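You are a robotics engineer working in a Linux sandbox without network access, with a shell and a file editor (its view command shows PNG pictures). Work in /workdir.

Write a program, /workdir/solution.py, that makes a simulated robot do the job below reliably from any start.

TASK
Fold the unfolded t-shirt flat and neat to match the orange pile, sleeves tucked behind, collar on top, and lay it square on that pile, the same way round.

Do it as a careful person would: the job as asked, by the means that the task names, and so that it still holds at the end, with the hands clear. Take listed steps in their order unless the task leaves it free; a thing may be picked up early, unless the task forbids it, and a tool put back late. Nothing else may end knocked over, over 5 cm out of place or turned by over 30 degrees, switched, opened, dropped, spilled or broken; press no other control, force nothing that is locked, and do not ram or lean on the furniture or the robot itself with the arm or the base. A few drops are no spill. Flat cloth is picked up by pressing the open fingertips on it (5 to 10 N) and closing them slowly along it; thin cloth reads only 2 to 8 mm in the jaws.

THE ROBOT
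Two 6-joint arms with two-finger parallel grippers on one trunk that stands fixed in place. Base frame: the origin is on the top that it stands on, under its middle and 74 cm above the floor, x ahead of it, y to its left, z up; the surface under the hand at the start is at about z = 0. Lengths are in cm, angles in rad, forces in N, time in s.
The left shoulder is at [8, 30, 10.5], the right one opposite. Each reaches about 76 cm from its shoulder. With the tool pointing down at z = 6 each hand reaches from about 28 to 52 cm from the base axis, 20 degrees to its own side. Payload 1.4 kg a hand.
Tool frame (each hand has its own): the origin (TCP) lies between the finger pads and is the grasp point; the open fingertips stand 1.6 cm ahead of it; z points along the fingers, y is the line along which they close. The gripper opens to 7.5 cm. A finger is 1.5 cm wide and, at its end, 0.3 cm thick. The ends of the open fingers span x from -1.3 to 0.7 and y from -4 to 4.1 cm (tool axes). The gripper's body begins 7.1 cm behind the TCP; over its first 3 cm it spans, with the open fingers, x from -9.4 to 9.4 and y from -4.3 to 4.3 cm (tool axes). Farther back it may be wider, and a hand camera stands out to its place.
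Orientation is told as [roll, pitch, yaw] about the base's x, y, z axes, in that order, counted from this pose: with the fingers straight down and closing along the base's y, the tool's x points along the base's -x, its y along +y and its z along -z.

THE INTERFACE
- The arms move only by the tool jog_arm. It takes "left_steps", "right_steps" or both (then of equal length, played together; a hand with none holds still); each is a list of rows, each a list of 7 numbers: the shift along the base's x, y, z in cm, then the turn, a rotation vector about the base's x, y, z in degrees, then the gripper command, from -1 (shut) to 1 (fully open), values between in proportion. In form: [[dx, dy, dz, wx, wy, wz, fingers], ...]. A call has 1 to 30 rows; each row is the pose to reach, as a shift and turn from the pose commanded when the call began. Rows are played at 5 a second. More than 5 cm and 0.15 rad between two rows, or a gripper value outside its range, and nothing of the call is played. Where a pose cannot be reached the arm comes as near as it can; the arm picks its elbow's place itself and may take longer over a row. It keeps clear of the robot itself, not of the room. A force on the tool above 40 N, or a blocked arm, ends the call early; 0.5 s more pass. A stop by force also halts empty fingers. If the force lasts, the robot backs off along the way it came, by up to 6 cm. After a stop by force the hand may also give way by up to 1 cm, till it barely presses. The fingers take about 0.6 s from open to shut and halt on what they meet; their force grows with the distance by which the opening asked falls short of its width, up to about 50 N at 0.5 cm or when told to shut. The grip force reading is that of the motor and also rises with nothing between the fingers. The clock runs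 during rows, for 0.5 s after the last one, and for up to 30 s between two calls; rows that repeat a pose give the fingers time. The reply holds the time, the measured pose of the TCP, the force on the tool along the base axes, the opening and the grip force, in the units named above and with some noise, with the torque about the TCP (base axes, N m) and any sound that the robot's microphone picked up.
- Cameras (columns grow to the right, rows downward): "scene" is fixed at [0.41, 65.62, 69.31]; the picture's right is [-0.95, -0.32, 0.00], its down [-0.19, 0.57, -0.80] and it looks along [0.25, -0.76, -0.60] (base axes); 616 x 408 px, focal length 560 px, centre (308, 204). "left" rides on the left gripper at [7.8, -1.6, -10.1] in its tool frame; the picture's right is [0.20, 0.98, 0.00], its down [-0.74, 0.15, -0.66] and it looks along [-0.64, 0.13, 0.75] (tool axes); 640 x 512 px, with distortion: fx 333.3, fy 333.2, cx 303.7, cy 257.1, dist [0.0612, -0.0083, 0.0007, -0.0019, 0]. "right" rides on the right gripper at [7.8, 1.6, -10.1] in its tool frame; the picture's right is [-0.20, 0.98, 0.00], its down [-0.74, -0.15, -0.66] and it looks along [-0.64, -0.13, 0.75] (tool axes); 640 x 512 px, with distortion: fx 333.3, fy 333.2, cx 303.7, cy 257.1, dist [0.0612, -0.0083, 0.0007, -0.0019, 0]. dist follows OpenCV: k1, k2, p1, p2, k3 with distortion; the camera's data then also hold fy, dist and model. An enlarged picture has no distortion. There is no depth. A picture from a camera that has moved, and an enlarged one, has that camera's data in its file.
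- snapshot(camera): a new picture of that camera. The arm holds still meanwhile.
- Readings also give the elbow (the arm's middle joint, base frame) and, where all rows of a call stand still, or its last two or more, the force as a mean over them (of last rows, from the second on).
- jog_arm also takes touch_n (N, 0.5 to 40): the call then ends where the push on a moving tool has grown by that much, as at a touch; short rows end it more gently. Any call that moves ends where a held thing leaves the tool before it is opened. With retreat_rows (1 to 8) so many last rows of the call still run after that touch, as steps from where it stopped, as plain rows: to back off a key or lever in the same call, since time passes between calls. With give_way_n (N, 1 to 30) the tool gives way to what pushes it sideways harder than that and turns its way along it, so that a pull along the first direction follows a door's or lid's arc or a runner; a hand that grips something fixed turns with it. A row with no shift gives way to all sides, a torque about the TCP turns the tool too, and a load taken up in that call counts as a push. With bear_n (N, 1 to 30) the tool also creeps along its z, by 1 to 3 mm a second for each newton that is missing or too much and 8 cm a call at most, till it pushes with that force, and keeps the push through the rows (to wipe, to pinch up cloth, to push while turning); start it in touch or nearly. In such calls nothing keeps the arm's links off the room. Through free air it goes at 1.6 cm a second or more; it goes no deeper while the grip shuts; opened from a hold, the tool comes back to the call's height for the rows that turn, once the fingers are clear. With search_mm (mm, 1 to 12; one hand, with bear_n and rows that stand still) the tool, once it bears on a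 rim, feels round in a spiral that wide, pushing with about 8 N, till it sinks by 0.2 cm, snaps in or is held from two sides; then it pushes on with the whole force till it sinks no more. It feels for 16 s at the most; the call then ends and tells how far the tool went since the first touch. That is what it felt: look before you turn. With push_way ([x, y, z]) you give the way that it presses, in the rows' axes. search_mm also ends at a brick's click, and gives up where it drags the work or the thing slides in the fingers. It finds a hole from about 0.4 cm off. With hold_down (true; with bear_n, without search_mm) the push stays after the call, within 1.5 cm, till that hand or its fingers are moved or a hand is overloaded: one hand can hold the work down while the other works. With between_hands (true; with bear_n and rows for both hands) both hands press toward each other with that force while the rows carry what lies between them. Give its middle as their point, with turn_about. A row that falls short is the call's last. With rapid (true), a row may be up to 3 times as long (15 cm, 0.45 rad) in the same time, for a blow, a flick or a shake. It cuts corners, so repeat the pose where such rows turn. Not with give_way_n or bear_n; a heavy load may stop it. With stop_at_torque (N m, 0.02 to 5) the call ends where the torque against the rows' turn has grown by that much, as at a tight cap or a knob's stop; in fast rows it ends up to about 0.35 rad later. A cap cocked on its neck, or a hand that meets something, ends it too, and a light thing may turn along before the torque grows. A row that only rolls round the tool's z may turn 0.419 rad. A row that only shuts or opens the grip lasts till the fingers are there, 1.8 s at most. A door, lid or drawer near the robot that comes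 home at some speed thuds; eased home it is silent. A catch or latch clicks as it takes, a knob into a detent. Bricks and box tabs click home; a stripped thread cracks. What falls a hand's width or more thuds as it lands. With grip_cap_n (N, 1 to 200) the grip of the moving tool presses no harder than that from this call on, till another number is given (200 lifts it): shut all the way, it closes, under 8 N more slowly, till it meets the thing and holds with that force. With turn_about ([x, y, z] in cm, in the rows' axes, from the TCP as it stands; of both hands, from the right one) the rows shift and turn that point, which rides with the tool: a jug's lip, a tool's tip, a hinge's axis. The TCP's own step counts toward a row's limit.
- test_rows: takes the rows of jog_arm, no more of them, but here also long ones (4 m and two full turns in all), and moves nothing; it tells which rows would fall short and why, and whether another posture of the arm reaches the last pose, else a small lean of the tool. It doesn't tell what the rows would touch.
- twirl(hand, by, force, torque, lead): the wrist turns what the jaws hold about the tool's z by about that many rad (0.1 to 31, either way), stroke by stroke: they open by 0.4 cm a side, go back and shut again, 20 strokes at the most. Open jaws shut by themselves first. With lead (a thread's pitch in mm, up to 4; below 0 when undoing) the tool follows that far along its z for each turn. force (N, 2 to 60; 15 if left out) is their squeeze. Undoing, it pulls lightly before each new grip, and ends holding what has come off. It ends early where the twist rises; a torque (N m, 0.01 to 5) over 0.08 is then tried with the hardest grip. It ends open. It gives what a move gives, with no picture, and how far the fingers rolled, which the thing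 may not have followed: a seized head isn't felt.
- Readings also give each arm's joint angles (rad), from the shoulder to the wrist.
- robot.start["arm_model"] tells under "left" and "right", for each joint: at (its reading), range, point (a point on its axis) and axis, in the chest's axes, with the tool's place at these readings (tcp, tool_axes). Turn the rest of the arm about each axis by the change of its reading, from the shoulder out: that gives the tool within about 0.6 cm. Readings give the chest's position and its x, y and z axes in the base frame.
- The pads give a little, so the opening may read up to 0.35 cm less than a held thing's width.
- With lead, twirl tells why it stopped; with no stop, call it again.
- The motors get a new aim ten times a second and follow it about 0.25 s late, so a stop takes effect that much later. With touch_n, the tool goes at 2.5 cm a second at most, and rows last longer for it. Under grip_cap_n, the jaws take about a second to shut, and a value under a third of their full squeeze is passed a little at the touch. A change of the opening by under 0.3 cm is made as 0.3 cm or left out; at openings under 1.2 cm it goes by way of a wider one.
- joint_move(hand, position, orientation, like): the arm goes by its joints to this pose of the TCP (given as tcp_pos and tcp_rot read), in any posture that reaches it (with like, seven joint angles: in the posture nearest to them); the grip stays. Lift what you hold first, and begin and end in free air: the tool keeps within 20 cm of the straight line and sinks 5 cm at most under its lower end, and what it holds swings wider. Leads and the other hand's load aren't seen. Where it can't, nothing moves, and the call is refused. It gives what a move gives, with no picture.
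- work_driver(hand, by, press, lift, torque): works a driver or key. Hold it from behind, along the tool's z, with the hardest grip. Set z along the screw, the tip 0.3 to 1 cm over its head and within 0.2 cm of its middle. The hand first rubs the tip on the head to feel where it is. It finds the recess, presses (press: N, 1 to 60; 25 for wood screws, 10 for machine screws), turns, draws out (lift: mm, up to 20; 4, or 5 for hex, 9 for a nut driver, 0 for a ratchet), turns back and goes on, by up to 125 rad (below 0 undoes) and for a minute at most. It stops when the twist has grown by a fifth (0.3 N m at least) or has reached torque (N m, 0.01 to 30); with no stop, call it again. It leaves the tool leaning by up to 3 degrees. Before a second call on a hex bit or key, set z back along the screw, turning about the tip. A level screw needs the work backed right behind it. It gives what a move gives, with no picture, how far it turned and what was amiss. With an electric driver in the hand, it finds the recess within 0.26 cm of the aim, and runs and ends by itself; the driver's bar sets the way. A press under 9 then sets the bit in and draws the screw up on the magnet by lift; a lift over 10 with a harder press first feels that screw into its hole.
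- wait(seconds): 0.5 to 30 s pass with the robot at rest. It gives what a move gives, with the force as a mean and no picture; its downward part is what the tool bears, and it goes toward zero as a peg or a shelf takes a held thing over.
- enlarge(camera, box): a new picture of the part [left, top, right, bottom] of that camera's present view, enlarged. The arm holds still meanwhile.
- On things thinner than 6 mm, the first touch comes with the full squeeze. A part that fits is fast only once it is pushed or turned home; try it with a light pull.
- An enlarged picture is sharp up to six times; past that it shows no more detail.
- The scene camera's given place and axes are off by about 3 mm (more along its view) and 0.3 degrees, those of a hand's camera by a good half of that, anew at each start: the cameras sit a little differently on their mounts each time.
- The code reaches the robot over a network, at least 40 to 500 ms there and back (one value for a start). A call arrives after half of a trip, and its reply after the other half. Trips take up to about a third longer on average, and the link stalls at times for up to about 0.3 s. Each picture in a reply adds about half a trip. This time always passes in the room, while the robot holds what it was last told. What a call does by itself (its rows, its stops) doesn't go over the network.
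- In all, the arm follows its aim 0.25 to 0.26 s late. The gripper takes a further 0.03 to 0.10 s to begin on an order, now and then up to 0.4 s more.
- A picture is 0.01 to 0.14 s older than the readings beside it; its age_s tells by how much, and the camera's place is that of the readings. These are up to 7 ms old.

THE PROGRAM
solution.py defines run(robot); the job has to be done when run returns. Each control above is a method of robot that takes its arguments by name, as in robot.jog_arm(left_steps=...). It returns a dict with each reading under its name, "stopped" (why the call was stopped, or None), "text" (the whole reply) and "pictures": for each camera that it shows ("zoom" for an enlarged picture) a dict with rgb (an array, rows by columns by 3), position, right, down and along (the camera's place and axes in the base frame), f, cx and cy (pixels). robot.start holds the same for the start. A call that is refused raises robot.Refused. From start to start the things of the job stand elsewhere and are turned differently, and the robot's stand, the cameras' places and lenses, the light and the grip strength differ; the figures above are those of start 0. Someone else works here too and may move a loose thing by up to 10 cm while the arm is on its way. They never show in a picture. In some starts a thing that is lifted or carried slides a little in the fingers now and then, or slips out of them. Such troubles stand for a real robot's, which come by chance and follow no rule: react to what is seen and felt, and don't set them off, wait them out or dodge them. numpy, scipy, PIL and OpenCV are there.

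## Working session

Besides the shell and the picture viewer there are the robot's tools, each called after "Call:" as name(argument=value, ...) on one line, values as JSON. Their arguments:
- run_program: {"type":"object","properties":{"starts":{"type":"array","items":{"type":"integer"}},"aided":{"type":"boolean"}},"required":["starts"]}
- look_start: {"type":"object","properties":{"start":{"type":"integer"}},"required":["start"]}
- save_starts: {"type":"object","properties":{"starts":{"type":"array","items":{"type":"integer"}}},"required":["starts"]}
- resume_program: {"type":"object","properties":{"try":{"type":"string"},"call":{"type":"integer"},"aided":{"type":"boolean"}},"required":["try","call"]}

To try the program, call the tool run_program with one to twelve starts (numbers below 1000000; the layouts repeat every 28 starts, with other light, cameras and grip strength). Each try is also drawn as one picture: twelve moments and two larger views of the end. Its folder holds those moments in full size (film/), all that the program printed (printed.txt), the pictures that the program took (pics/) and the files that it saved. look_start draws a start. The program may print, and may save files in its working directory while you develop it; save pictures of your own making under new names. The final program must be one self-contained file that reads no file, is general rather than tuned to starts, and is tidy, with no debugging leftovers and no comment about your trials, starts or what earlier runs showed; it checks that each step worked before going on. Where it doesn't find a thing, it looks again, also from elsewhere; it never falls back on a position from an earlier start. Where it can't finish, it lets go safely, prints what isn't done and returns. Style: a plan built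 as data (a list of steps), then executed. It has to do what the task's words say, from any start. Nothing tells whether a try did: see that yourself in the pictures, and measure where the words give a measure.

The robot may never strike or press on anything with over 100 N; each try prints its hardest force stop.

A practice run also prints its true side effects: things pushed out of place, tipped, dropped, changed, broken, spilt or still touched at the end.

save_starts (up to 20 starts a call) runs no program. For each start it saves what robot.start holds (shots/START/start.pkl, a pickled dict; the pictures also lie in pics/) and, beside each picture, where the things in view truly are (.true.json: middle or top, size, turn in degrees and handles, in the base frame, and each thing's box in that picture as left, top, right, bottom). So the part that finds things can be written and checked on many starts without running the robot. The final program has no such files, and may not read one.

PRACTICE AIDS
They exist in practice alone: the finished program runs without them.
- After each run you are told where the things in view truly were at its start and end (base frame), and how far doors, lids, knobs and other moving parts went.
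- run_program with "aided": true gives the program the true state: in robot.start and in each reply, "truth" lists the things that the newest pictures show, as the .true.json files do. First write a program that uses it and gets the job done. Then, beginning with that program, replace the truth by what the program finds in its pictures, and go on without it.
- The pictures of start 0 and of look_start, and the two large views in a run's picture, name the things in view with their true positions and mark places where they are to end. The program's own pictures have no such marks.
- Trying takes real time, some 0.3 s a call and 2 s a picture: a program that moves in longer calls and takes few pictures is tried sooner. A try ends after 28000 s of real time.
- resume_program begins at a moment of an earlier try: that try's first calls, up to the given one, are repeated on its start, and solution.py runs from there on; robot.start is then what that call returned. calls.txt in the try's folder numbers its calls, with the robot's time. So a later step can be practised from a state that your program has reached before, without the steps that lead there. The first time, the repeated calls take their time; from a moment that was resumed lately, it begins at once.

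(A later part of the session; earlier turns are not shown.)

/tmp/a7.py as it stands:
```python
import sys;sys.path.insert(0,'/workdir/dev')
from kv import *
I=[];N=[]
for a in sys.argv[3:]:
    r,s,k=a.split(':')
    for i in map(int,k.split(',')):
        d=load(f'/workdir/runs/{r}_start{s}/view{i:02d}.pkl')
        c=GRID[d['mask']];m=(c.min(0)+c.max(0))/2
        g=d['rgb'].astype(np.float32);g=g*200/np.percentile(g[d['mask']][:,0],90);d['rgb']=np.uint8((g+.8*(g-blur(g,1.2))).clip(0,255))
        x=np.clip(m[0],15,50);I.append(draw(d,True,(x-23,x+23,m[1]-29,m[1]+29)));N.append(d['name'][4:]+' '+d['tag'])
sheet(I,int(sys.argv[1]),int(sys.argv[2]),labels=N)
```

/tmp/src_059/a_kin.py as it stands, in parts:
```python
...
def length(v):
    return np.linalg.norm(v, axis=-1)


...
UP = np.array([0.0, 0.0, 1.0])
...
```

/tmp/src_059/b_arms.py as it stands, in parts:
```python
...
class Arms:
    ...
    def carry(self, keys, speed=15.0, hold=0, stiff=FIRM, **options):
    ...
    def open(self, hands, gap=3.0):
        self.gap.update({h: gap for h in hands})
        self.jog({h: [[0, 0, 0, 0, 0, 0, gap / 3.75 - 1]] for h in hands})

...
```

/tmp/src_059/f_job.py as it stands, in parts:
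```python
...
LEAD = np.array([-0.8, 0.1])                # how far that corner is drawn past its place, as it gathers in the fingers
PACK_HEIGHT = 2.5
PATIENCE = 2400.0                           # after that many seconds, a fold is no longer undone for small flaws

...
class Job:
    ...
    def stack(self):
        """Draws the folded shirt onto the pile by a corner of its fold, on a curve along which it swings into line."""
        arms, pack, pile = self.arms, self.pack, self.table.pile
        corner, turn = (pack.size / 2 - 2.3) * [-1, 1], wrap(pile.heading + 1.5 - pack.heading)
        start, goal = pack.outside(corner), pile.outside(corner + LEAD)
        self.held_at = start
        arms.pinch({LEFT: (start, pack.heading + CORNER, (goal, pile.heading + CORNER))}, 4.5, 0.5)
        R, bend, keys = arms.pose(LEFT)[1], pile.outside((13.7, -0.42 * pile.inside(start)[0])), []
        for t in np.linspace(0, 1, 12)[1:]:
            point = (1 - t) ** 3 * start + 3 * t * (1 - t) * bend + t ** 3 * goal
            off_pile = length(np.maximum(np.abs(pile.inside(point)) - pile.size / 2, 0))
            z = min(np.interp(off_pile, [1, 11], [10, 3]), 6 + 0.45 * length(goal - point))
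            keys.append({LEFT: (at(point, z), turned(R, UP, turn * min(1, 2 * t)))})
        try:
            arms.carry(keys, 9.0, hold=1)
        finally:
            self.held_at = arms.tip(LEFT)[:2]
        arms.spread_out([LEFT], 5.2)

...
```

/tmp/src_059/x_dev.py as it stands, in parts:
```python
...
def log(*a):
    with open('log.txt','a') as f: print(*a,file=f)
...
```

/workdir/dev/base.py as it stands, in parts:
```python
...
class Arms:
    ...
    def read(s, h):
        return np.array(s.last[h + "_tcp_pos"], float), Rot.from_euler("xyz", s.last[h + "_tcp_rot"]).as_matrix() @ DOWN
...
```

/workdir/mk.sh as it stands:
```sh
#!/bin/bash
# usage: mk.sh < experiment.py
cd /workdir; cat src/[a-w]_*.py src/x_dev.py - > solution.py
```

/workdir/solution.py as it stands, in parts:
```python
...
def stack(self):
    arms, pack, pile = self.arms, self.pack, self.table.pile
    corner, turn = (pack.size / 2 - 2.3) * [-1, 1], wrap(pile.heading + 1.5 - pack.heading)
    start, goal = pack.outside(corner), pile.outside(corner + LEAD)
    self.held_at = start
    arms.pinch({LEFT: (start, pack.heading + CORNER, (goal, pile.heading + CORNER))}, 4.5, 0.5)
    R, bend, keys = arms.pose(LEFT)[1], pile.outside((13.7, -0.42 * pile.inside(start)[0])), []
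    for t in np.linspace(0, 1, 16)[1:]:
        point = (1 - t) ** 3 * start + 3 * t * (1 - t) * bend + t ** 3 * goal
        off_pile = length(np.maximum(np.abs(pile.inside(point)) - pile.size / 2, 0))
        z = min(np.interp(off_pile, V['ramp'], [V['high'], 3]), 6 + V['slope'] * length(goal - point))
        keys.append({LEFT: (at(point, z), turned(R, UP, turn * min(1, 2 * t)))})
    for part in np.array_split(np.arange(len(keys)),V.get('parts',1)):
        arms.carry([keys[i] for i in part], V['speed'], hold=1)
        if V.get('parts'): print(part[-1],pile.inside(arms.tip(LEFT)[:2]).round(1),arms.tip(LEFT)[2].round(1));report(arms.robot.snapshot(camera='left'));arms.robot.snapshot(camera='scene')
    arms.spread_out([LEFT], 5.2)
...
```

View /tmp/m.png

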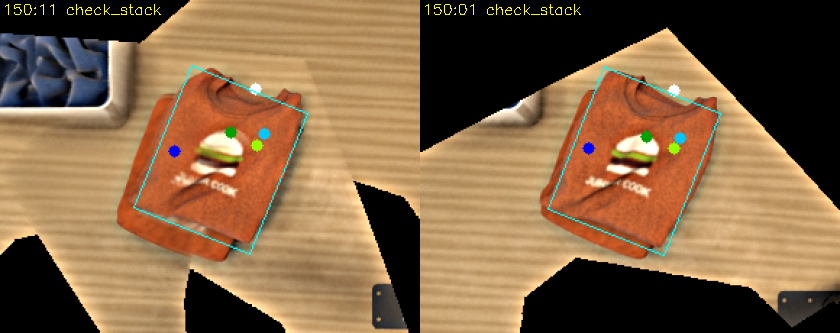

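Call:
resume_program(try="059_start150", call=144, aided=true)

```text
start 150: the program ran to its end; ended at 507 s after 27 calls; force stops 0; side effects: none; picture: runs/061_start150/film.png
truly, at the start (base frame, cm): orange t-shirt middle [18.8, -2.4, 3.9], its own corners (two of the hem, then the upper outer ends) [[19.4, 3.1, 0.5], [20.7, -3.4, 0.6], [23.0, -10.0, 0.5], [13.0, 3.1, 0.5]], the middle of its top edge [20.7, -7.6, 4.5], 17% lying open; red napkin middle [43.3, -31.1, 2.0], its own corners [[35.5, -36.4, 2.3], [51.3, -37.0, 0.7], [51.2, -24.7, 0.5], [35.8, -24.8, 1.0]], 24% lying open; napkin tub middle [43.3, -24.5, 3.0], turned -90.0 degrees; green napkin middle [43.4, -17.8, 2.0], its own corners [[36.3, -26.6, 0.6], [50.9, -25.8, 0.6], [51.2, -12.2, 0.7], [35.4, -12.8, 0.5]], 27% lying open; laundry tub middle [19.2, -2.2, 3.5], turned -75.0 degrees
truly, at the end (base frame, cm): orange t-shirt middle [28.2, 61.6, 5.7], its own corners (two of the hem, then the upper outer ends) [[29.8, 68.7, 6.9], [31.4, 55.9, 6.3], [31.5, 60.4, 4.6], [30.0, 56.6, 6.5]], the middle of its top edge [37.9, 56.0, 2.7], 27% lying open; red napkin middle [43.3, -31.1, 2.0], its own corners [[35.5, -36.4, 2.3], [51.3, -37.0, 0.7], [51.2, -24.7, 0.5], [35.8, -24.8, 1.0]], 24% lying open; napkin tub middle [43.3, -24.5, 3.0], turned -90.0 degrees; green napkin middle [43.4, -17.8, 2.0], its own corners [[36.3, -26.6, 0.6], [50.9, -25.8, 0.6], [51.2, -12.2, 0.7], [35.4, -12.8, 0.5]], 27% lying open; folded orange t-shirt middle [27.5, 63.7, 3.1], turned -114.0 degrees; laundry tub middle [19.2, -2.2, 3.5], turned -75.0 degrees
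2 [ 21.8 -14.7] 3.4
pile z 3.1 [ 0.5 -0.1] -90
pile z 1.0 [1.2 0.7] -93
5 [ 15.7 -12.3] 10.0
pile z 3.1 [ 0.5 -0.1] -90
pile z 1.0 [1.2 0.7] -93
8 [ 9.9 -8.6] 15.0
pile z 3.1 [ 0.5 -0.1] -90
pile z 1.0 [1.2 0.7] -93
11 [ 2.4 -2.7] 15.1
pile z 3.1 [ 0.5 -0.1] -90
pile z 1.0 [1.2 0.7] -93
14 [-8.1  6.8] 6.1
pile z 3.1 [-1.1  1.5] -92
502 s, check: the shirt on the pile is wrong in its place
pile z 3.1 [-1.1  1.5] -92
   stack [27.6 62.4] -22 [23.6 19.1] fill 0.92 print 27 [ 0.9 -0.1] rel [-0.5  0.3]
```

```bash
cd /workdir && ls runs/061_start150/pics; python - <<'EOF'
import glob,cv2,numpy as np
fs=sorted(glob.glob('/workdir/runs/061_start150/pics/*_left.png'))[:5]
ss=sorted(glob.glob('/workdir/runs/061_start150/pics/*_scene.png'))[:5]
a=[cv2.resize(cv2.imread(f)[::-1,::-1],(400,320)) for f in fs[1:]]
b=[cv2.resize(cv2.imread(f),(400,265)) for f in ss[1:]]
cv2.imwrite('/tmp/m.png',np.vstack([np.hstack(a),np.hstack(b)]))
EOF
```

```text
179_left.json
179_left.png
185_left.json
185_left.png
186_scene.json
186_scene.png
188_left.json
188_left.png
189_scene.json
189_scene.png
191_left.json
191_left.png
192_scene.json
192_scene.png
194_left.json
194_left.png
195_scene.json
195_scene.png
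197_left.json
197_left.png
198_scene.json
198_scene.png
202_left.json
202_left.png
206_left.json
206_left.png
```

View /tmp/m.png

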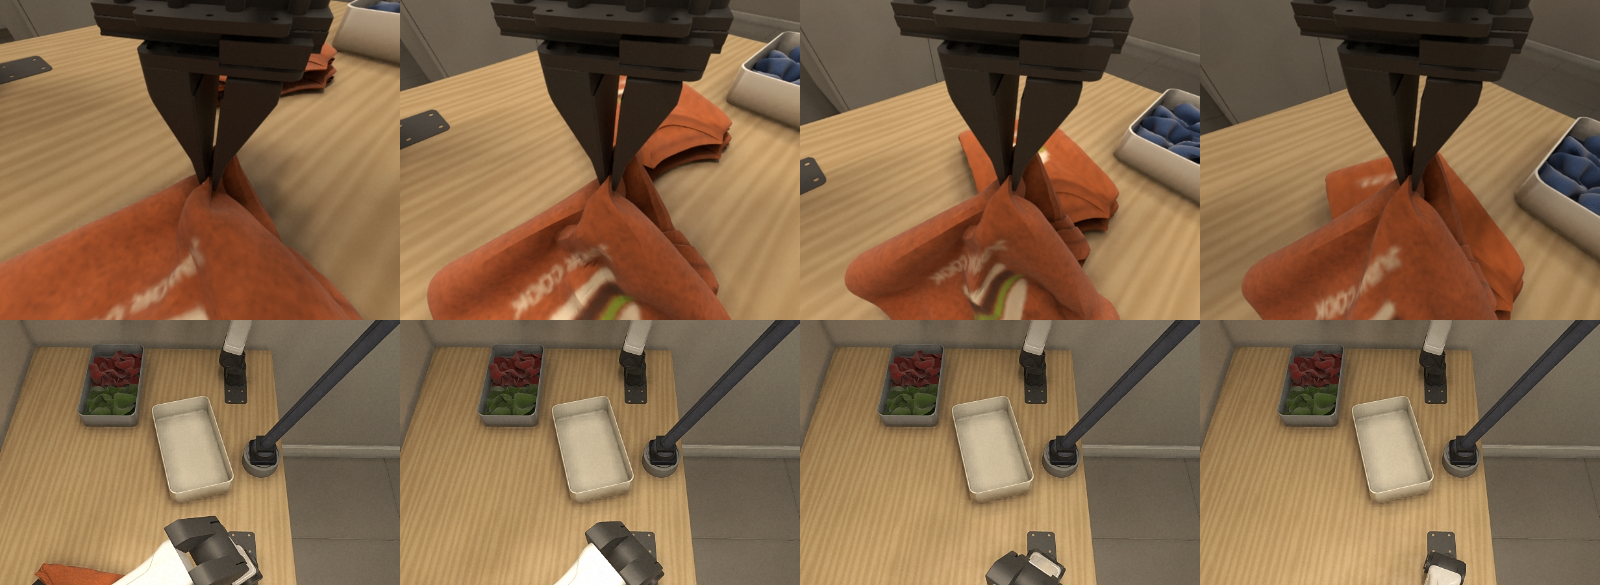

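```bash
cd /workdir && (cat /tmp/st150.py /tmp/e8.py; echo "V=dict(ramp=[1,14],high=15,slope=1.8,speed=22.0)") | ./mk.sh
```

```text
(no output)
```

Call:
resume_program(try="059_start150", call=144, aided=true)

```text
start 150: the program ran to its end; ended at 492 s after 15 calls; force stops 0; side effects: none; picture: runs/062_start150/film.png
truly, at the start (base frame, cm): orange t-shirt middle [18.8, -2.4, 3.9], its own corners (two of the hem, then the upper outer ends) [[19.4, 3.1, 0.5], [20.7, -3.4, 0.6], [23.0, -10.0, 0.5], [13.0, 3.1, 0.5]], the middle of its top edge [20.7, -7.6, 4.5], 17% lying open; red napkin middle [43.3, -31.1, 2.0], its own corners [[35.5, -36.4, 2.3], [51.3, -37.0, 0.7], [51.2, -24.7, 0.5], [35.8, -24.8, 1.0]], 24% lying open; napkin tub middle [43.3, -24.5, 3.0], turned -90.0 degrees; green napkin middle [43.4, -17.8, 2.0], its own corners [[36.3, -26.6, 0.6], [50.9, -25.8, 0.6], [51.2, -12.2, 0.7], [35.4, -12.8, 0.5]], 27% lying open; laundry tub middle [19.2, -2.2, 3.5], turned -75.0 degrees
truly, at the end (base frame, cm): orange t-shirt middle [28.0, 61.7, 5.6], its own corners (two of the hem, then the upper outer ends) [[29.1, 68.7, 6.8], [31.2, 55.8, 6.3], [31.3, 60.5, 4.6], [29.6, 56.7, 6.4]], the middle of its top edge [37.7, 56.4, 2.6], 27% lying open; red napkin middle [43.3, -31.1, 2.0], its own corners [[35.5, -36.4, 2.3], [51.3, -37.0, 0.7], [51.2, -24.7, 0.5], [35.8, -24.8, 1.0]], 24% lying open; napkin tub middle [43.3, -24.5, 3.0], turned -90.0 degrees; green napkin middle [43.4, -17.8, 2.0], its own corners [[36.3, -26.6, 0.6], [50.9, -25.8, 0.6], [51.2, -12.2, 0.7], [35.4, -12.8, 0.5]], 27% lying open; folded orange t-shirt middle [27.3, 64.0, 3.1], turned -113.0 degrees; laundry tub middle [19.2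, -2.2, 3.5], turned -75.0 degrees
487 s, check: the shirt on the pile is wrong in its size and place
pile z 3.1 [-1.4  1.7] -91
   stack [27.6 63.3] -26 [24.1 18.1] fill 0.94 print 25 [ 0.6 -0.5] rel [-0.9  1.2]
```

```bash
cd /workdir && (cat /tmp/st150.py /tmp/e8.py; echo "V=dict(ramp=[1,16],high=19,slope=1.8,speed=12.0)") | ./mk.sh
```

```text
(no output)
```

Call:
resume_program(try="059_start150", call=144, aided=true)

```text
start 150: the program ran to its end; ended at 500 s after 12 calls; force stops 0; side effects: none; picture: runs/063_start150/film.png
truly, at the start (base frame, cm): orange t-shirt middle [18.8, -2.4, 3.9], its own corners (two of the hem, then the upper outer ends) [[19.4, 3.1, 0.5], [20.7, -3.4, 0.6], [23.0, -10.0, 0.5], [13.0, 3.1, 0.5]], the middle of its top edge [20.7, -7.6, 4.5], 17% lying open; red napkin middle [43.3, -31.1, 2.0], its own corners [[35.5, -36.4, 2.3], [51.3, -37.0, 0.7], [51.2, -24.7, 0.5], [35.8, -24.8, 1.0]], 24% lying open; napkin tub middle [43.3, -24.5, 3.0], turned -90.0 degrees; green napkin middle [43.4, -17.8, 2.0], its own corners [[36.3, -26.6, 0.6], [50.9, -25.8, 0.6], [51.2, -12.2, 0.7], [35.4, -12.8, 0.5]], 27% lying open; laundry tub middle [19.2, -2.2, 3.5], turned -75.0 degrees
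truly, at the end (base frame, cm): orange t-shirt middle [28.4, 61.8, 5.8], its own corners (two of the hem, then the upper outer ends) [[30.5, 69.8, 4.3], [32.1, 56.1, 6.2], [31.8, 61.1, 5.6], [30.7, 56.8, 6.7]], the middle of its top edge [38.9, 56.8, 4.0], 27% lying open; red napkin middle [43.3, -31.1, 2.0], its own corners [[35.5, -36.4, 2.3], [51.3, -37.0, 0.7], [51.2, -24.7, 0.5], [35.8, -24.8, 1.0]], 24% lying open; folded orange t-shirt middle [28.1, 62.3, 3.1], turned -112.0 degrees; napkin tub middle [43.3, -24.5, 3.0], turned -90.0 degrees; green napkin middle [43.4, -17.8, 2.0], its own corners [[36.3, -26.6, 0.6], [50.9, -25.8, 0.6], [51.2, -12.2, 0.7], [35.4, -12.8, 0.5]], 27% lying open; blue tea towel middle [43.7, 87.7, 2.0], its own corners [[51.2, 78.5, 1.2], [47.4, 98.1, 0.5], [35.8, 97.5, 2.2], [35.4, 78.4, 4.4]], 25% lying open; towel tub middle [43.3, 87.5, 3.0], turned -90.0 degrees; laundry tub middle [19.2, -2.2, 3.5], turned -75.0 degrees
The shirt lies on the pile of 21.1 by 17.3 cm. It overhangs by 1.5 cm and leaves 2.2 cm bare at most.
pile z 3.1 [-0.   0.4] -90
   stack [28.9 62.6] -27 [23.9 17.5] fill 0.92 print 23 [-0.  0.] rel [0.6 0.9]
```

```bash
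cd /workdir && python /tmp/a7.py 3 420 060:150:1 062:150:1 063:150:1; grep -h "^t=" runs/062_start150/log.txt | cut -c1-150
```

```text
t=466.7 real 1/2.3 l tip [49.4 34.6  8.6] err [ 0.2  0.  -0.1] q [0.19 0.5  1.3  1.26 0.   1.89] F [-0.7, -0.1, 1.9] gap 4.46 0.0
t=468.4 real 4/1.7 l tip [49.1 34.4  1.7] err [-0.  -0.1 -0.1] q [0.18 0.58 1.43 1.1  0.03 1.91] F [-6.0, -0.1, 0.2] gap 4.46 0.0
t=471.6 real 17/3.2 l tip [49.2 34.2  0.7] err [ 0.  -0.2 -1. ] q [0.18 0.59 1.46 1.07 0.02 1.91] F [-5.2, 0.3, 7.5] gap 0.32 58.5
t=475.6 real 23/4.0 l tip [22.7 71.5  5.5] err [-0.1 -0.1 -0.5] q [1.25 0.78 0.94 1.34 0.05 0.86] F [-1.9, -6.0, -0.6] gap 0.32 58.1
t=478.3 real 13/2.7 l tip [22.9 71.8  5.3] err [ 0.1  0.4 -0.1] q [1.25 0.78 0.95 1.32 0.05 0.86] F [-2.9, -7.6, -1.3] gap 5.18 0.1
t=480.0 real 5/1.7 l tip [22.7 71.9 14.1] err [-0.3  0.  -0.2] q [1.23 0.63 0.84 1.42 0.1  0.87] F [1.3, 6.4, 3.4] gap 5.18 0.1
t=483.4 real 2/3.4 l tip [25.  50.4 41.1] err [ 0.1 -0.1  0.1] q [ 1.09 -0.33  1.16  1.41 -0.16  1.57] F [0.2, 0.7, 1.2] gap 1.3 0.0
t=487.2 real 2/3.8 l tip [15.6 79.4 35.9] err [-0.1 -0.   0.2] q [ 1.52  0.35  0.77  1.19 -0.16  1.96] F [0.1, -3.4, -3.5] gap 1.3 0.0
t=489.5 real 1/2.3 l tip [15.6 79.4 35.7] err [-0.   0.  -0.2] q [ 1.52  0.34  0.78  1.19 -0.16  1.96] F [-0.4, 3.5, 2.8] gap 4.0 0.1
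t=490.5 real 1/1.0 r tip [ 32.2 -36.1  22.3] err [0.1 0.1 0. ] q [-0.2  -0.11  1.46  1.43  0.    0.24] F [-2.3, -0.2, -2.1] gap 4.03 0.0
t=491.6 real 1/1.1 r tip [ 31.9 -36.   21.9] err [-0.1 -0.  -0.1] q [-0.21 -0.12  1.49  1.42  0.02  0.24] F [2.6, 1.1, 2.4] gap 4.03 0.0
```

View /tmp/m.png

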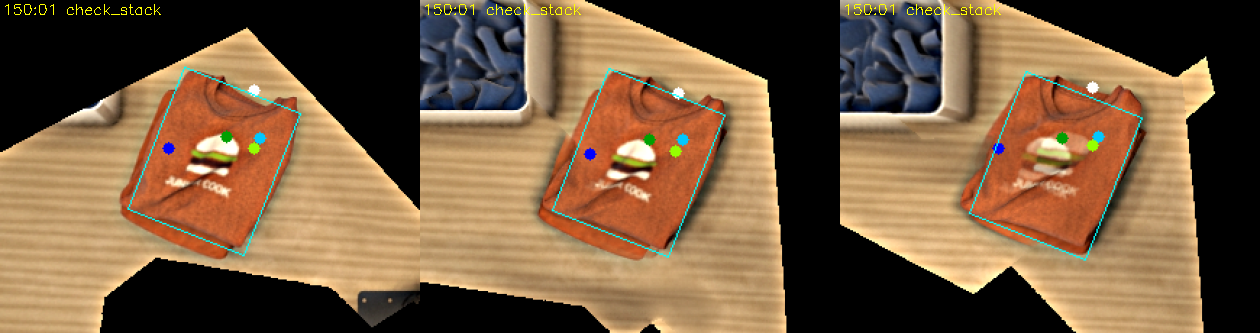

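```bash
cd /workdir && (cat /tmp/st150.py /tmp/e8.py; echo "V=dict(ramp=[1,18],high=23,slope=2.0,speed=12.0)") | ./mk.sh
```

```text
(no output)
```

Call:
resume_program(try="059_start150", call=144, aided=true)

```text
start 150: the program ran to its end; ended at 497 s after 13 calls; force stops 0; side effects: none; picture: runs/064_start150/film.png
truly, at the start (base frame, cm): orange t-shirt middle [18.8, -2.4, 3.9], its own corners (two of the hem, then the upper outer ends) [[19.4, 3.1, 0.5], [20.7, -3.4, 0.6], [23.0, -10.0, 0.5], [13.0, 3.1, 0.5]], the middle of its top edge [20.7, -7.6, 4.5], 17% lying open; red napkin middle [43.3, -31.1, 2.0], its own corners [[35.5, -36.4, 2.3], [51.3, -37.0, 0.7], [51.2, -24.7, 0.5], [35.8, -24.8, 1.0]], 24% lying open; napkin tub middle [43.3, -24.5, 3.0], turned -90.0 degrees; green napkin middle [43.4, -17.8, 2.0], its own corners [[36.3, -26.6, 0.6], [50.9, -25.8, 0.6], [51.2, -12.2, 0.7], [35.4, -12.8, 0.5]], 27% lying open; laundry tub middle [19.2, -2.2, 3.5], turned -75.0 degrees
truly, at the end (base frame, cm): orange t-shirt middle [28.3, 62.1, 6.2], its own corners (two of the hem, then the upper outer ends) [[25.2, 69.9, 4.3], [32.4, 54.7, 6.3], [33.4, 59.1, 5.5], [29.7, 57.6, 6.5]], the middle of its top edge [37.1, 55.7, 4.3], 24% lying open; red napkin middle [43.3, -31.1, 2.0], its own corners [[35.5, -36.4, 2.3], [51.3, -37.0, 0.7], [51.2, -24.7, 0.5], [35.8, -24.8, 1.0]], 24% lying open; napkin tub middle [43.3, -24.5, 3.0], turned -90.0 degrees; green napkin middle [43.4, -17.8, 2.0], its own corners [[36.3, -26.6, 0.6], [50.9, -25.8, 0.6], [51.2, -12.2, 0.7], [35.4, -12.8, 0.5]], 27% lying open; folded orange t-shirt middle [28.4, 61.7, 3.1], turned -112.0 degrees; laundry tub middle [19.2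, -2.2, 3.5], turned -75.0 degrees
491 s, check: the shirt on the pile is wrong in its shape and turn
pile z 3.1 [ 0.5 -0.1] -90
   stack [29.  61.9] -28 [23.4 18.3] fill 0.88 print 31 [-1.5  0.7] rel [1.  0.4]
```

```bash
cd /workdir && python - <<'EOF'
import glob,cv2,numpy as np
rows=[]
for r in ('060','063','064'):
    fs=sorted(glob.glob(f'/workdir/runs/{r}_start150/pics/*_left.png'))[1:]
    a=[cv2.resize(cv2.imread(f)[::-1,::-1],(480,384)) for f in (fs[0],fs[-1])]
    rows.append(np.vstack(a))
cv2.imwrite('/tmp/m.png',np.hstack(rows))
EOF
```

```text
(no output)
```

View /tmp/m.png

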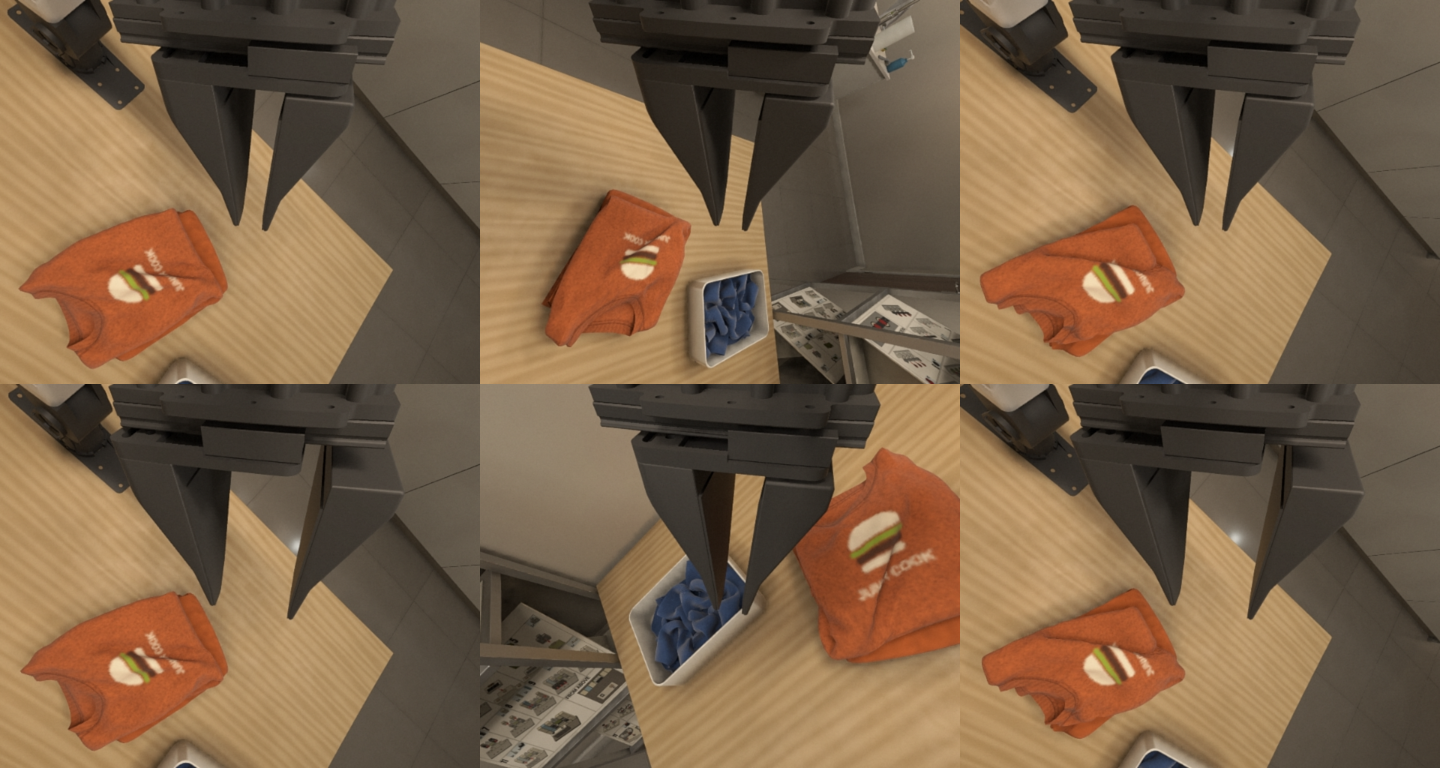

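```bash
cd /workdir && python - <<'EOF'
import re
s=open('src/f_job.py').read()
s=s.replace("""        for t in np.linspace(0, 1, 12)[1:]:
            point = (1""","""        for t in np.linspace(0, 1, 16)[1:]:
            point = (1""")
s=s.replace("z = min(np.interp(off_pile, [1, 11], [10, 3]), 6 + 0.45 * length(goal - point))","z = min(np.interp(off_pile, [1, 15], [CROSSING, 3]), 6 + 1.6 * length(goal - point))")
s=s.replace("arms.carry(keys, 9.0, hold=1)\n        finally","arms.carry(keys, 12.0, hold=1)\n        finally")
s=s.replace("PACK_HEIGHT = 2.5\n","CROSSING = 17.5                             # its height over the pile: lower, the pile is dragged along; higher, it curls\nPACK_HEIGHT = 2.5\n")
open('src/f_job.py','w').write(s)
EOF
python - <<'EOF'
import glob,re
out=[]
for r in sorted(glob.glob('/workdir/runs/059_start*')):
    L=open(r+'/log.txt').read().split('\n');k=[]
    for l in L:
        m=re.match(r'\s+KEEP (\d+) (\w+)',l)
        if m: k.append((int(m[1]),m[2]))
        if l.startswith('TROUBLE lay_flat'):
            i=max(n for n,t in k if t=='spread');out.append(f"059:{r.split('start')[1]}:{i},{i+1}")
print(' '.join(out));open('/tmp/A','w').write(' '.join(out))
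EOF
python /tmp/a7.py 6 270 $(cat /tmp/A)
```

```text
059:150:33,34 059:151:10,11 059:151:20,21 059:152:5,6 059:152:9,10 059:155:22,23 059:155:26,27 059:163:5,6 059:164:4,5 059:164:22,23
```

View /tmp/m.png

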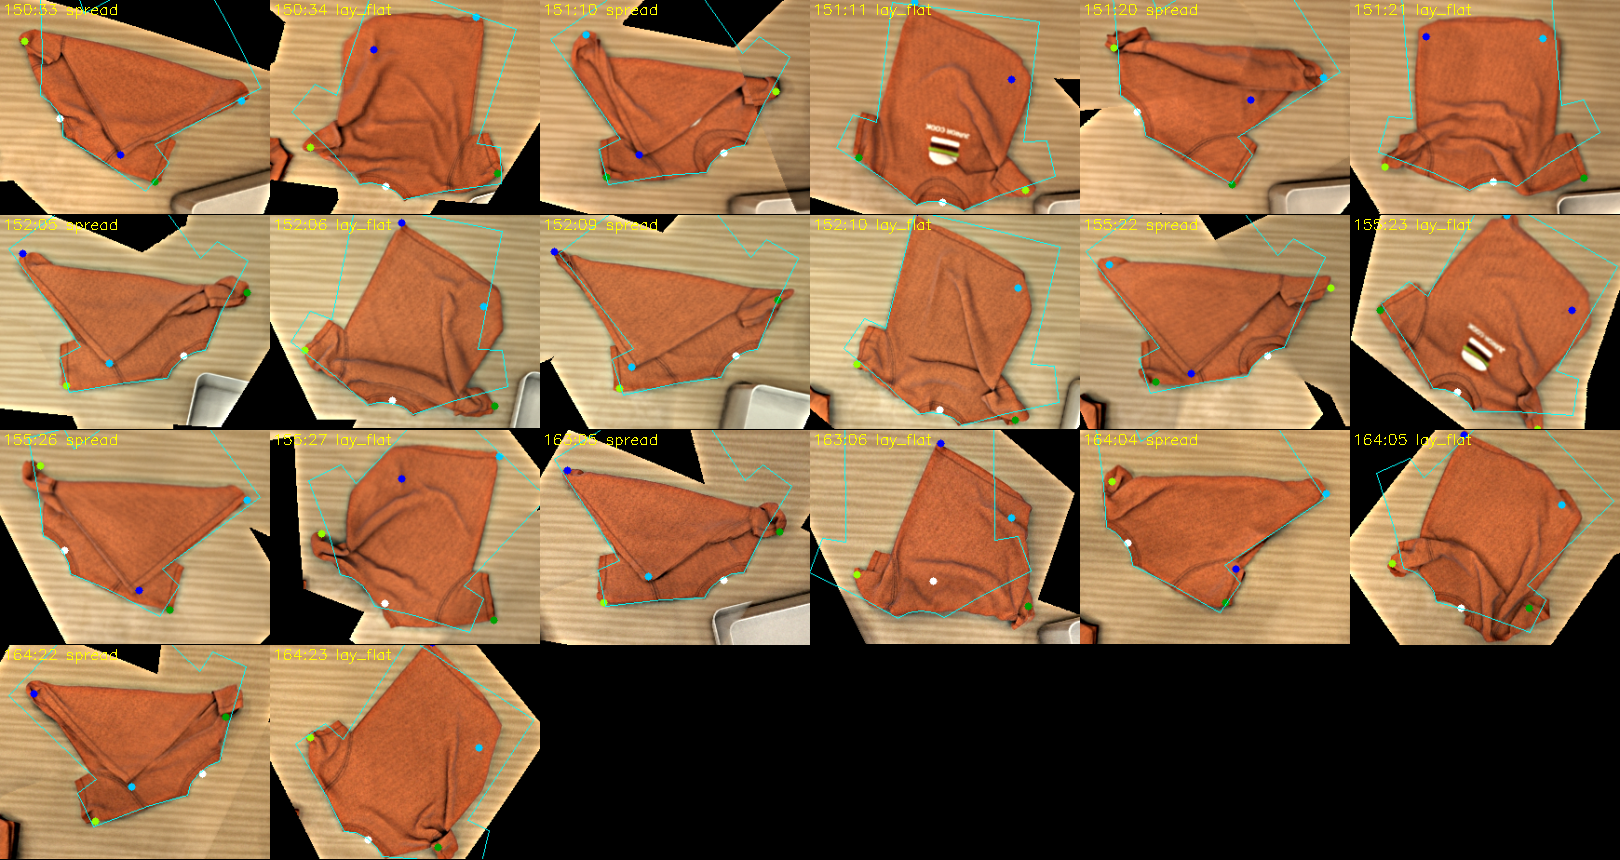

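```bash
cd /workdir && cat > /tmp/g1.py <<'EOF'
import glob,re,sys
for run in sys.argv[1:]:
  for r in sorted(glob.glob(f'/workdir/runs/{run}_start*')):
    L=open(r+'/log.txt').read().split('\n');seq=[];step=None;last=None
    for i,l in enumerate(L):
        m=re.match(r'STEP (\w+)',l)
        if m:
            if step=='lay_flat' and seq:
                ok=m[1].startswith('fold')
                if len(seq)>1 or not ok: print(f"{run}:{r.split('start')[1]}",'from',last,'|',' > '.join(seq),'OK' if ok else 'FAIL')
            step=m[1];seq=[]
        m=re.match(r'\s+KEEP (\d+) (\w+)',l)
        if m and L[i+1].strip().startswith('fit'):
            f=L[i+1];n=[float(x) for x in re.findall(r'-?\d+\.?\d*',f)]
            d=f"{m[1]}:a{n[-1]:.0f} n{min(n[3:5]):.1f} s{min(n[5:7]):.1f}"+(' UP' if 'up True' in f else '')
            if m[2]=='lay_flat': seq.append(d)
            elif m[2]=='spread': last=f"{m[1]}:a{n[-1]:.0f}"
EOF
python /tmp/g1.py 055 056 057 058 059
```

```text
055:60 from 15:a887 | 16:a767 n1.0 s0.9 UP FAIL
055:66 from 25:a883 | 26:a1229 n1.0 s0.9 > 27:a1346 n1.0 s0.9 > 28:a1417 n1.0 s0.9 OK
055:77 from 4:a841 | 5:a1180 n1.0 s0.2 > 6:a1154 n1.0 s0.9 > 7:a956 n0.9 s0.1 FAIL
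056:102 from 29:a939 | 30:a1354 n0.9 s0.5 > 31:a1364 n0.6 s0.6 > 32:a1394 n0.9 s0.6 OK
056:87 from 4:a859 | 5:a1205 n1.0 s0.9 > 6:a1313 n1.0 s1.0 OK
056:90 from 17:a851 | 18:a1312 n0.4 s0.6 > 19:a1354 n0.5 s0.7 > 20:a1380 n0.5 s0.7 FAIL
056:95 from 15:a902 | 16:a1303 n1.0 s0.9 > 17:a1403 n0.9 s0.7 OK
057:112 from 5:a840 | 6:a1068 n1.0 s1.0 FAIL
057:114 from 9:a820 | 10:a1195 n1.0 s0.9 UP FAIL
057:119 from 8:a752 | 9:a1309 n0.9 s0.7 > 10:a1386 n1.0 s0.8 OK
057:122 from 5:a698 | 6:a638 n1.0 s0.5 FAIL
057:122 from 9:a799 | 10:a943 n0.6 s0.5 FAIL
057:129 from 5:a755 | 6:a693 n0.9 s0.2 FAIL
057:129 from 9:a781 | 10:a1206 n0.9 s0.2 UP FAIL
057:137 from 15:a669 | 16:a775 n0.9 s0.1 FAIL
057:138 from 8:a1008 | 9:a1255 n0.9 s0.9 > 10:a1336 n1.0 s0.9 OK
058:140 from 5:a812 | 6:a1020 n0.8 s0.0 FAIL
058:141 from 5:a753 | 6:a941 n0.9 s0.9 > 7:a899 n1.0 s0.5 FAIL
058:142 from 5:a686 | 6:a953 n0.6 s0.6 FAIL
058:146 from 6:a901 | 7:a1407 n1.0 s0.7 UP FAIL
058:146 from 11:a905 | 12:a1213 n1.0 s0.9 > 13:a1258 n1.0 s0.9 > 14:a1396 n1.0 s0.8 OK
058:148 from 5:a751 | 6:a1070 n1.0 s0.8 > 7:a1012 n0.9 s0.3 > 8:a904 n0.9 s0.3 > 9:a820 n0.8 s0.6 FAIL
058:153 from 4:a1048 | 5:a1279 n1.0 s0.9 > 6:a1295 n0.6 s0.6 OK
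058:156 from 4:a800 | 5:a966 n0.6 s0.6 > 6:a1236 n0.9 s0.6 > 7:a1232 n0.9 s0.4 > 8:a1029 n0.8 s0.6 FAIL
059:151 from 10:a836 | 11:a1157 n1.0 s1.0 UP FAIL
059:151 from 20:a854 | 21:a1174 n1.0 s0.0 FAIL
059:152 from 5:a806 | 6:a1073 n0.9 s0.9 FAIL
059:152 from 9:a837 | 10:a1099 n0.9 s0.8 FAIL
059:155 from 22:a868 | 23:a1187 n0.9 s0.6 UP FAIL
059:155 from 26:a806 | 27:a1093 n0.9 s0.3 FAIL
059:159 from 5:a927 | 6:a1263 n1.0 s0.8 > 7:a1409 n1.0 s0.9 OK
059:163 from 5:a836 | 6:a952 n0.9 s0.5 FAIL
059:164 from 4:a863 | 5:a1061 n0.8 s0.3 FAIL
059:164 from 22:a851 | 23:a1181 n1.0 s0.6 > 24:a1120 n0.9 s0.3 FAIL
059:168 from 17:a972 | 18:a1289 n1.0 s0.9 > 19:a1386 n1.0 s0.8 OK
```

```bash
cd /workdir && cat /tmp/a6.py; python /tmp/a6.py 059 | cut -c1-420
```

```text
import sys,re,glob;sys.path.insert(0,'/workdir/dev')
from kv import *
R=sys.argv[1]
for r in sorted(glob.glob(f'/workdir/runs/{R}_start*')):
    fits=[l for l in open(r+'/log.txt') if l.startswith(('   fit','   KEEP'))]
    F={}
    for a,b in zip(fits,fits[1:]):
        if 'KEEP' in a and 'fit' in b[:7]: F[int(a.split()[1])]=b
    D=[load(f) for f in sorted(glob.glob(r+'/view*.pkl'))];out=r[-2:]+': '
    for i,d in enumerate(D):
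        e=outline(d['mask']);t=d['truth'].get('orange t-shirt')
        if not t: continue
        C=np.array(t['own_corners']+[t['neck']])[:,:2]
        if d['tag']=='draw_out':
            if i and D[i-1]['tag'] in('spread','lay_flat','check_pack'): continue
            p=e[np.argmax(length(e-e.mean(0)))];q=e[np.argmax(length(e-p))];p=e[np.argmax(length(e-q))]
            ends=''.join('HhSsN'[np.argmin(length(C-x))] if length(C-x).min()<5 else '.' for x in sorted((p,q),key=lambda x:-x[1]))
            out+=f'{ends}{length(p-q):.0f} '
        elif d['tag']=='spread':
            l=F[i+1];v=[[float(x) for x in g.split()] for g in re.findall(r'\[(.*?)\]',l)]
            out+=f"=> [{i+1}] {'OPEN' if 'open True' in l else 'no'}{'/up' if 'up True' in l else ''} n{min(v[1]):.2f} sh{min(v[2]):.2f} sl{max(v[3]):.2f} {l.split()[-1]}\n    "
        elif d['tag']=='lay_flat': out+='FLAT '
    print(out.rstrip())
50: Ns25 .h46 => [4] OPEN n0.97 sh0.93 sl0.65 1035
    FLAT .h34 hs49 => [15] OPEN/up n0.93 sh0.73 sl0.55 1072
    .S46 => [18] no n0.97 sh0.16 sl0.21 606
    HS49 => [21] OPEN n0.83 sh0.83 sl0.65 917
    FLAT SH45 => [30] OPEN/up n0.94 sh0.82 sl0.51 800
    sh49 => [33] OPEN n0.94 sh0.43 sl0.58 841
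    FLAT FLAT
51: .s24 sS48 => [4] no n0.78 sh0.33 sl0.08 1052
    => [5] OPEN n0.98 sh0.93 sl0.71 780
    sh47 sh44 hs45 => [10] OPEN n0.99 sh0.87 sl0.71 836
    FLAT hs47 => [14] OPEN/up n0.98 sh0.95 sl0.67 885
    sh46 => [17] OPEN n0.98 sh0.46 sl0.56 775
    sh45 => [20] OPEN n0.98 sh0.90 sl0.60 854
    FLAT hN40 hN40 NH45 => [27] no n0.90 sh0.18 sl0.60 592
    hs47 => [30] OPEN/up n0.93 sh0.85 sl0.72 1022
    sh49
52: .s24 sS47 => [4] no n0.87 sh0.36 sl0.08 1069
    => [5] OPEN n0.97 sh0.97 sl0.76 806
    FLAT HS50 => [9] OPEN n0.99 sh0.88 sl0.63 837
    FLAT sh46 => [13] OPEN n0.98 sh0.94 sl0.70 1096
    FLAT
54: .s27 sS45 => [4] no n0.87 sh0.43 sl0.09 1032
    => [5] OPEN n0.96 sh0.65 sl0.70 748
    sS47 => [8] no n0.85 sh0.38 sl0.09 1078
    => [9] no n0.99 sh0.21 sl0.72 677
    hS35 SH49 => [13] OPEN/up n0.99 sh0.96 sl0.55 815
    sh49 => [16] OPEN n0.99 sh0.95 sl0.66 947
    FLAT
55: ..26 .h39 h.47 => [5] no n0.98 sh0.50 sl0.31 753
    Nh39 h.44 .h42 hs45 => [11] no n0.83 sh0.38 sl0.06 607
    Nh44 hs47 => [15] OPEN/up n0.97 sh0.91 sl0.63 1001
    sS43 SH50 => [19] no n0.84 sh0.12 sl0.07 542
    hs49 => [22] OPEN n0.98 sh0.74 sl0.60 868
    FLAT sh47 => [26] OPEN n0.97 sh0.82 sl0.61 806
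    FLAT hs49 => [30] OPEN/up n0.99 sh0.89 sl0.56 1006
    sS48 => [33] no n0.83 sh0.48 sl0.08 1083
    => [34] no n0.96 sh0.55 sl0.32 770
57: .s24 sS48 => [4] no n0.84 sh0.38 sl0.09 1041
    => [5] no n0.76 sh0.51 sl0.39 701
    sh49 => [8] OPEN n0.99 sh0.91 sl0.72 1132
    FLAT .h25 HS51 => [19] OPEN n0.95 sh0.72 sl0.68 1080
    FLAT
58: .s25 sh42 hs48 => [5] no n0.99 sh0.35 sl0.50 745
    Ss39 .h45 .h44 hs48 => [11] OPEN/up n0.98 sh0.97 sl0.78 1000
    sS49 => [14] no n0.75 sh0.30 sl0.13 1045
    => [15] no n0.87 sh0.31 sl0.67 656
    sS46 => [18] no n0.86 sh0.53 sl0.07 965
    h.43 .h44 hs48 => [23] OPEN/up n0.98 sh0.90 sl0.60 937
    sS47 sS47 SH51 => [28] OPEN/up n0.50 sh0.72 sl0.77 972
    sh48 => [31] OPEN n0.99 sh0.94 sl0.71 863
    FLAT
59: .s22 sS46 => [4] no n0.76 sh0.31 sl0.08 1054
    => [5] OPEN n0.99 sh0.95 sl0.57 927
    FLAT FLAT
60: .s25 sS43 SH51 SH51 HS50 => [7] no n0.98 sh0.26 sl0.69 734
    Nh46 => [10] no n0.93 sh0.25 sl0.52 820
    HS46 => [13] OPEN n0.99 sh0.93 sl0.75 1021
    FLAT .H44 H.43 .H48 => [24] OPEN/up n0.96 sh0.79 sl0.90 693
    sS44 h.46 => [28] OPEN n0.98 sh0.89 sl0.47 773
    Hs32 .h45 => [32] no n0.92 sh0.38 sl0.64 818
    sh48
63: .s24 sS46 => [4] no n0.91 sh0.54 sl0.04 987
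    => [5] OPEN n0.98 sh0.97 sl0.70 836
    FLAT HS49 => [9] OPEN n0.99 sh0.87 sl0.80 1092
    FLAT
64: ..23 sh46 => [4] OPEN n0.99 sh0.94 sl0.68 863
    FLAT .S44 ..44 ..47 => [10] no n0.92 sh0.68 sl0.35 871
    .S36 Ss42 sh48 => [15] no n0.81 sh0.33 sl0.11 1080
    => [16] OPEN n0.97 sh0.87 sl0.65 775
    sS48 => [19] OPEN n0.62 sh0.60 sl0.70 686
    HS46 => [22] OPEN n0.97 sh0.92 sl0.65 851
    FLAT FLAT HS49 => [27] OPEN n0.99 sh0.92 sl0.76 1021
    FLAT
68: .s29 sh46 => [4] OPEN n0.97 sh0.95 sl0.70 1056
    FLAT .h41 h.47 => [14] no/up n0.96 sh0.33 sl0.22 810
    H.48 => [17] OPEN n0.99 sh0.80 sl0.71 972
    FLAT FLAT ..44 hN45 => [26] no n0.36 sh0.00 sl0.69 930
    sS46 => [29] no n0.72 sh0.64 sl0.07 1023
    => [30] OPEN n0.97 sh0.92 sl0.71 885
    FLAT
```

```bash
cd /workdir && python /tmp/a7.py 5 320 059:151:4 059:152:4 059:154:4,8 059:155:33 059:157:4 059:158:14,18 059:159:4 059:163:4 059:164:15 059:168:29 059:151:5,17 059:155:5 059:158:5 059:160:7,10,28,32
```

```text
(no output)
```

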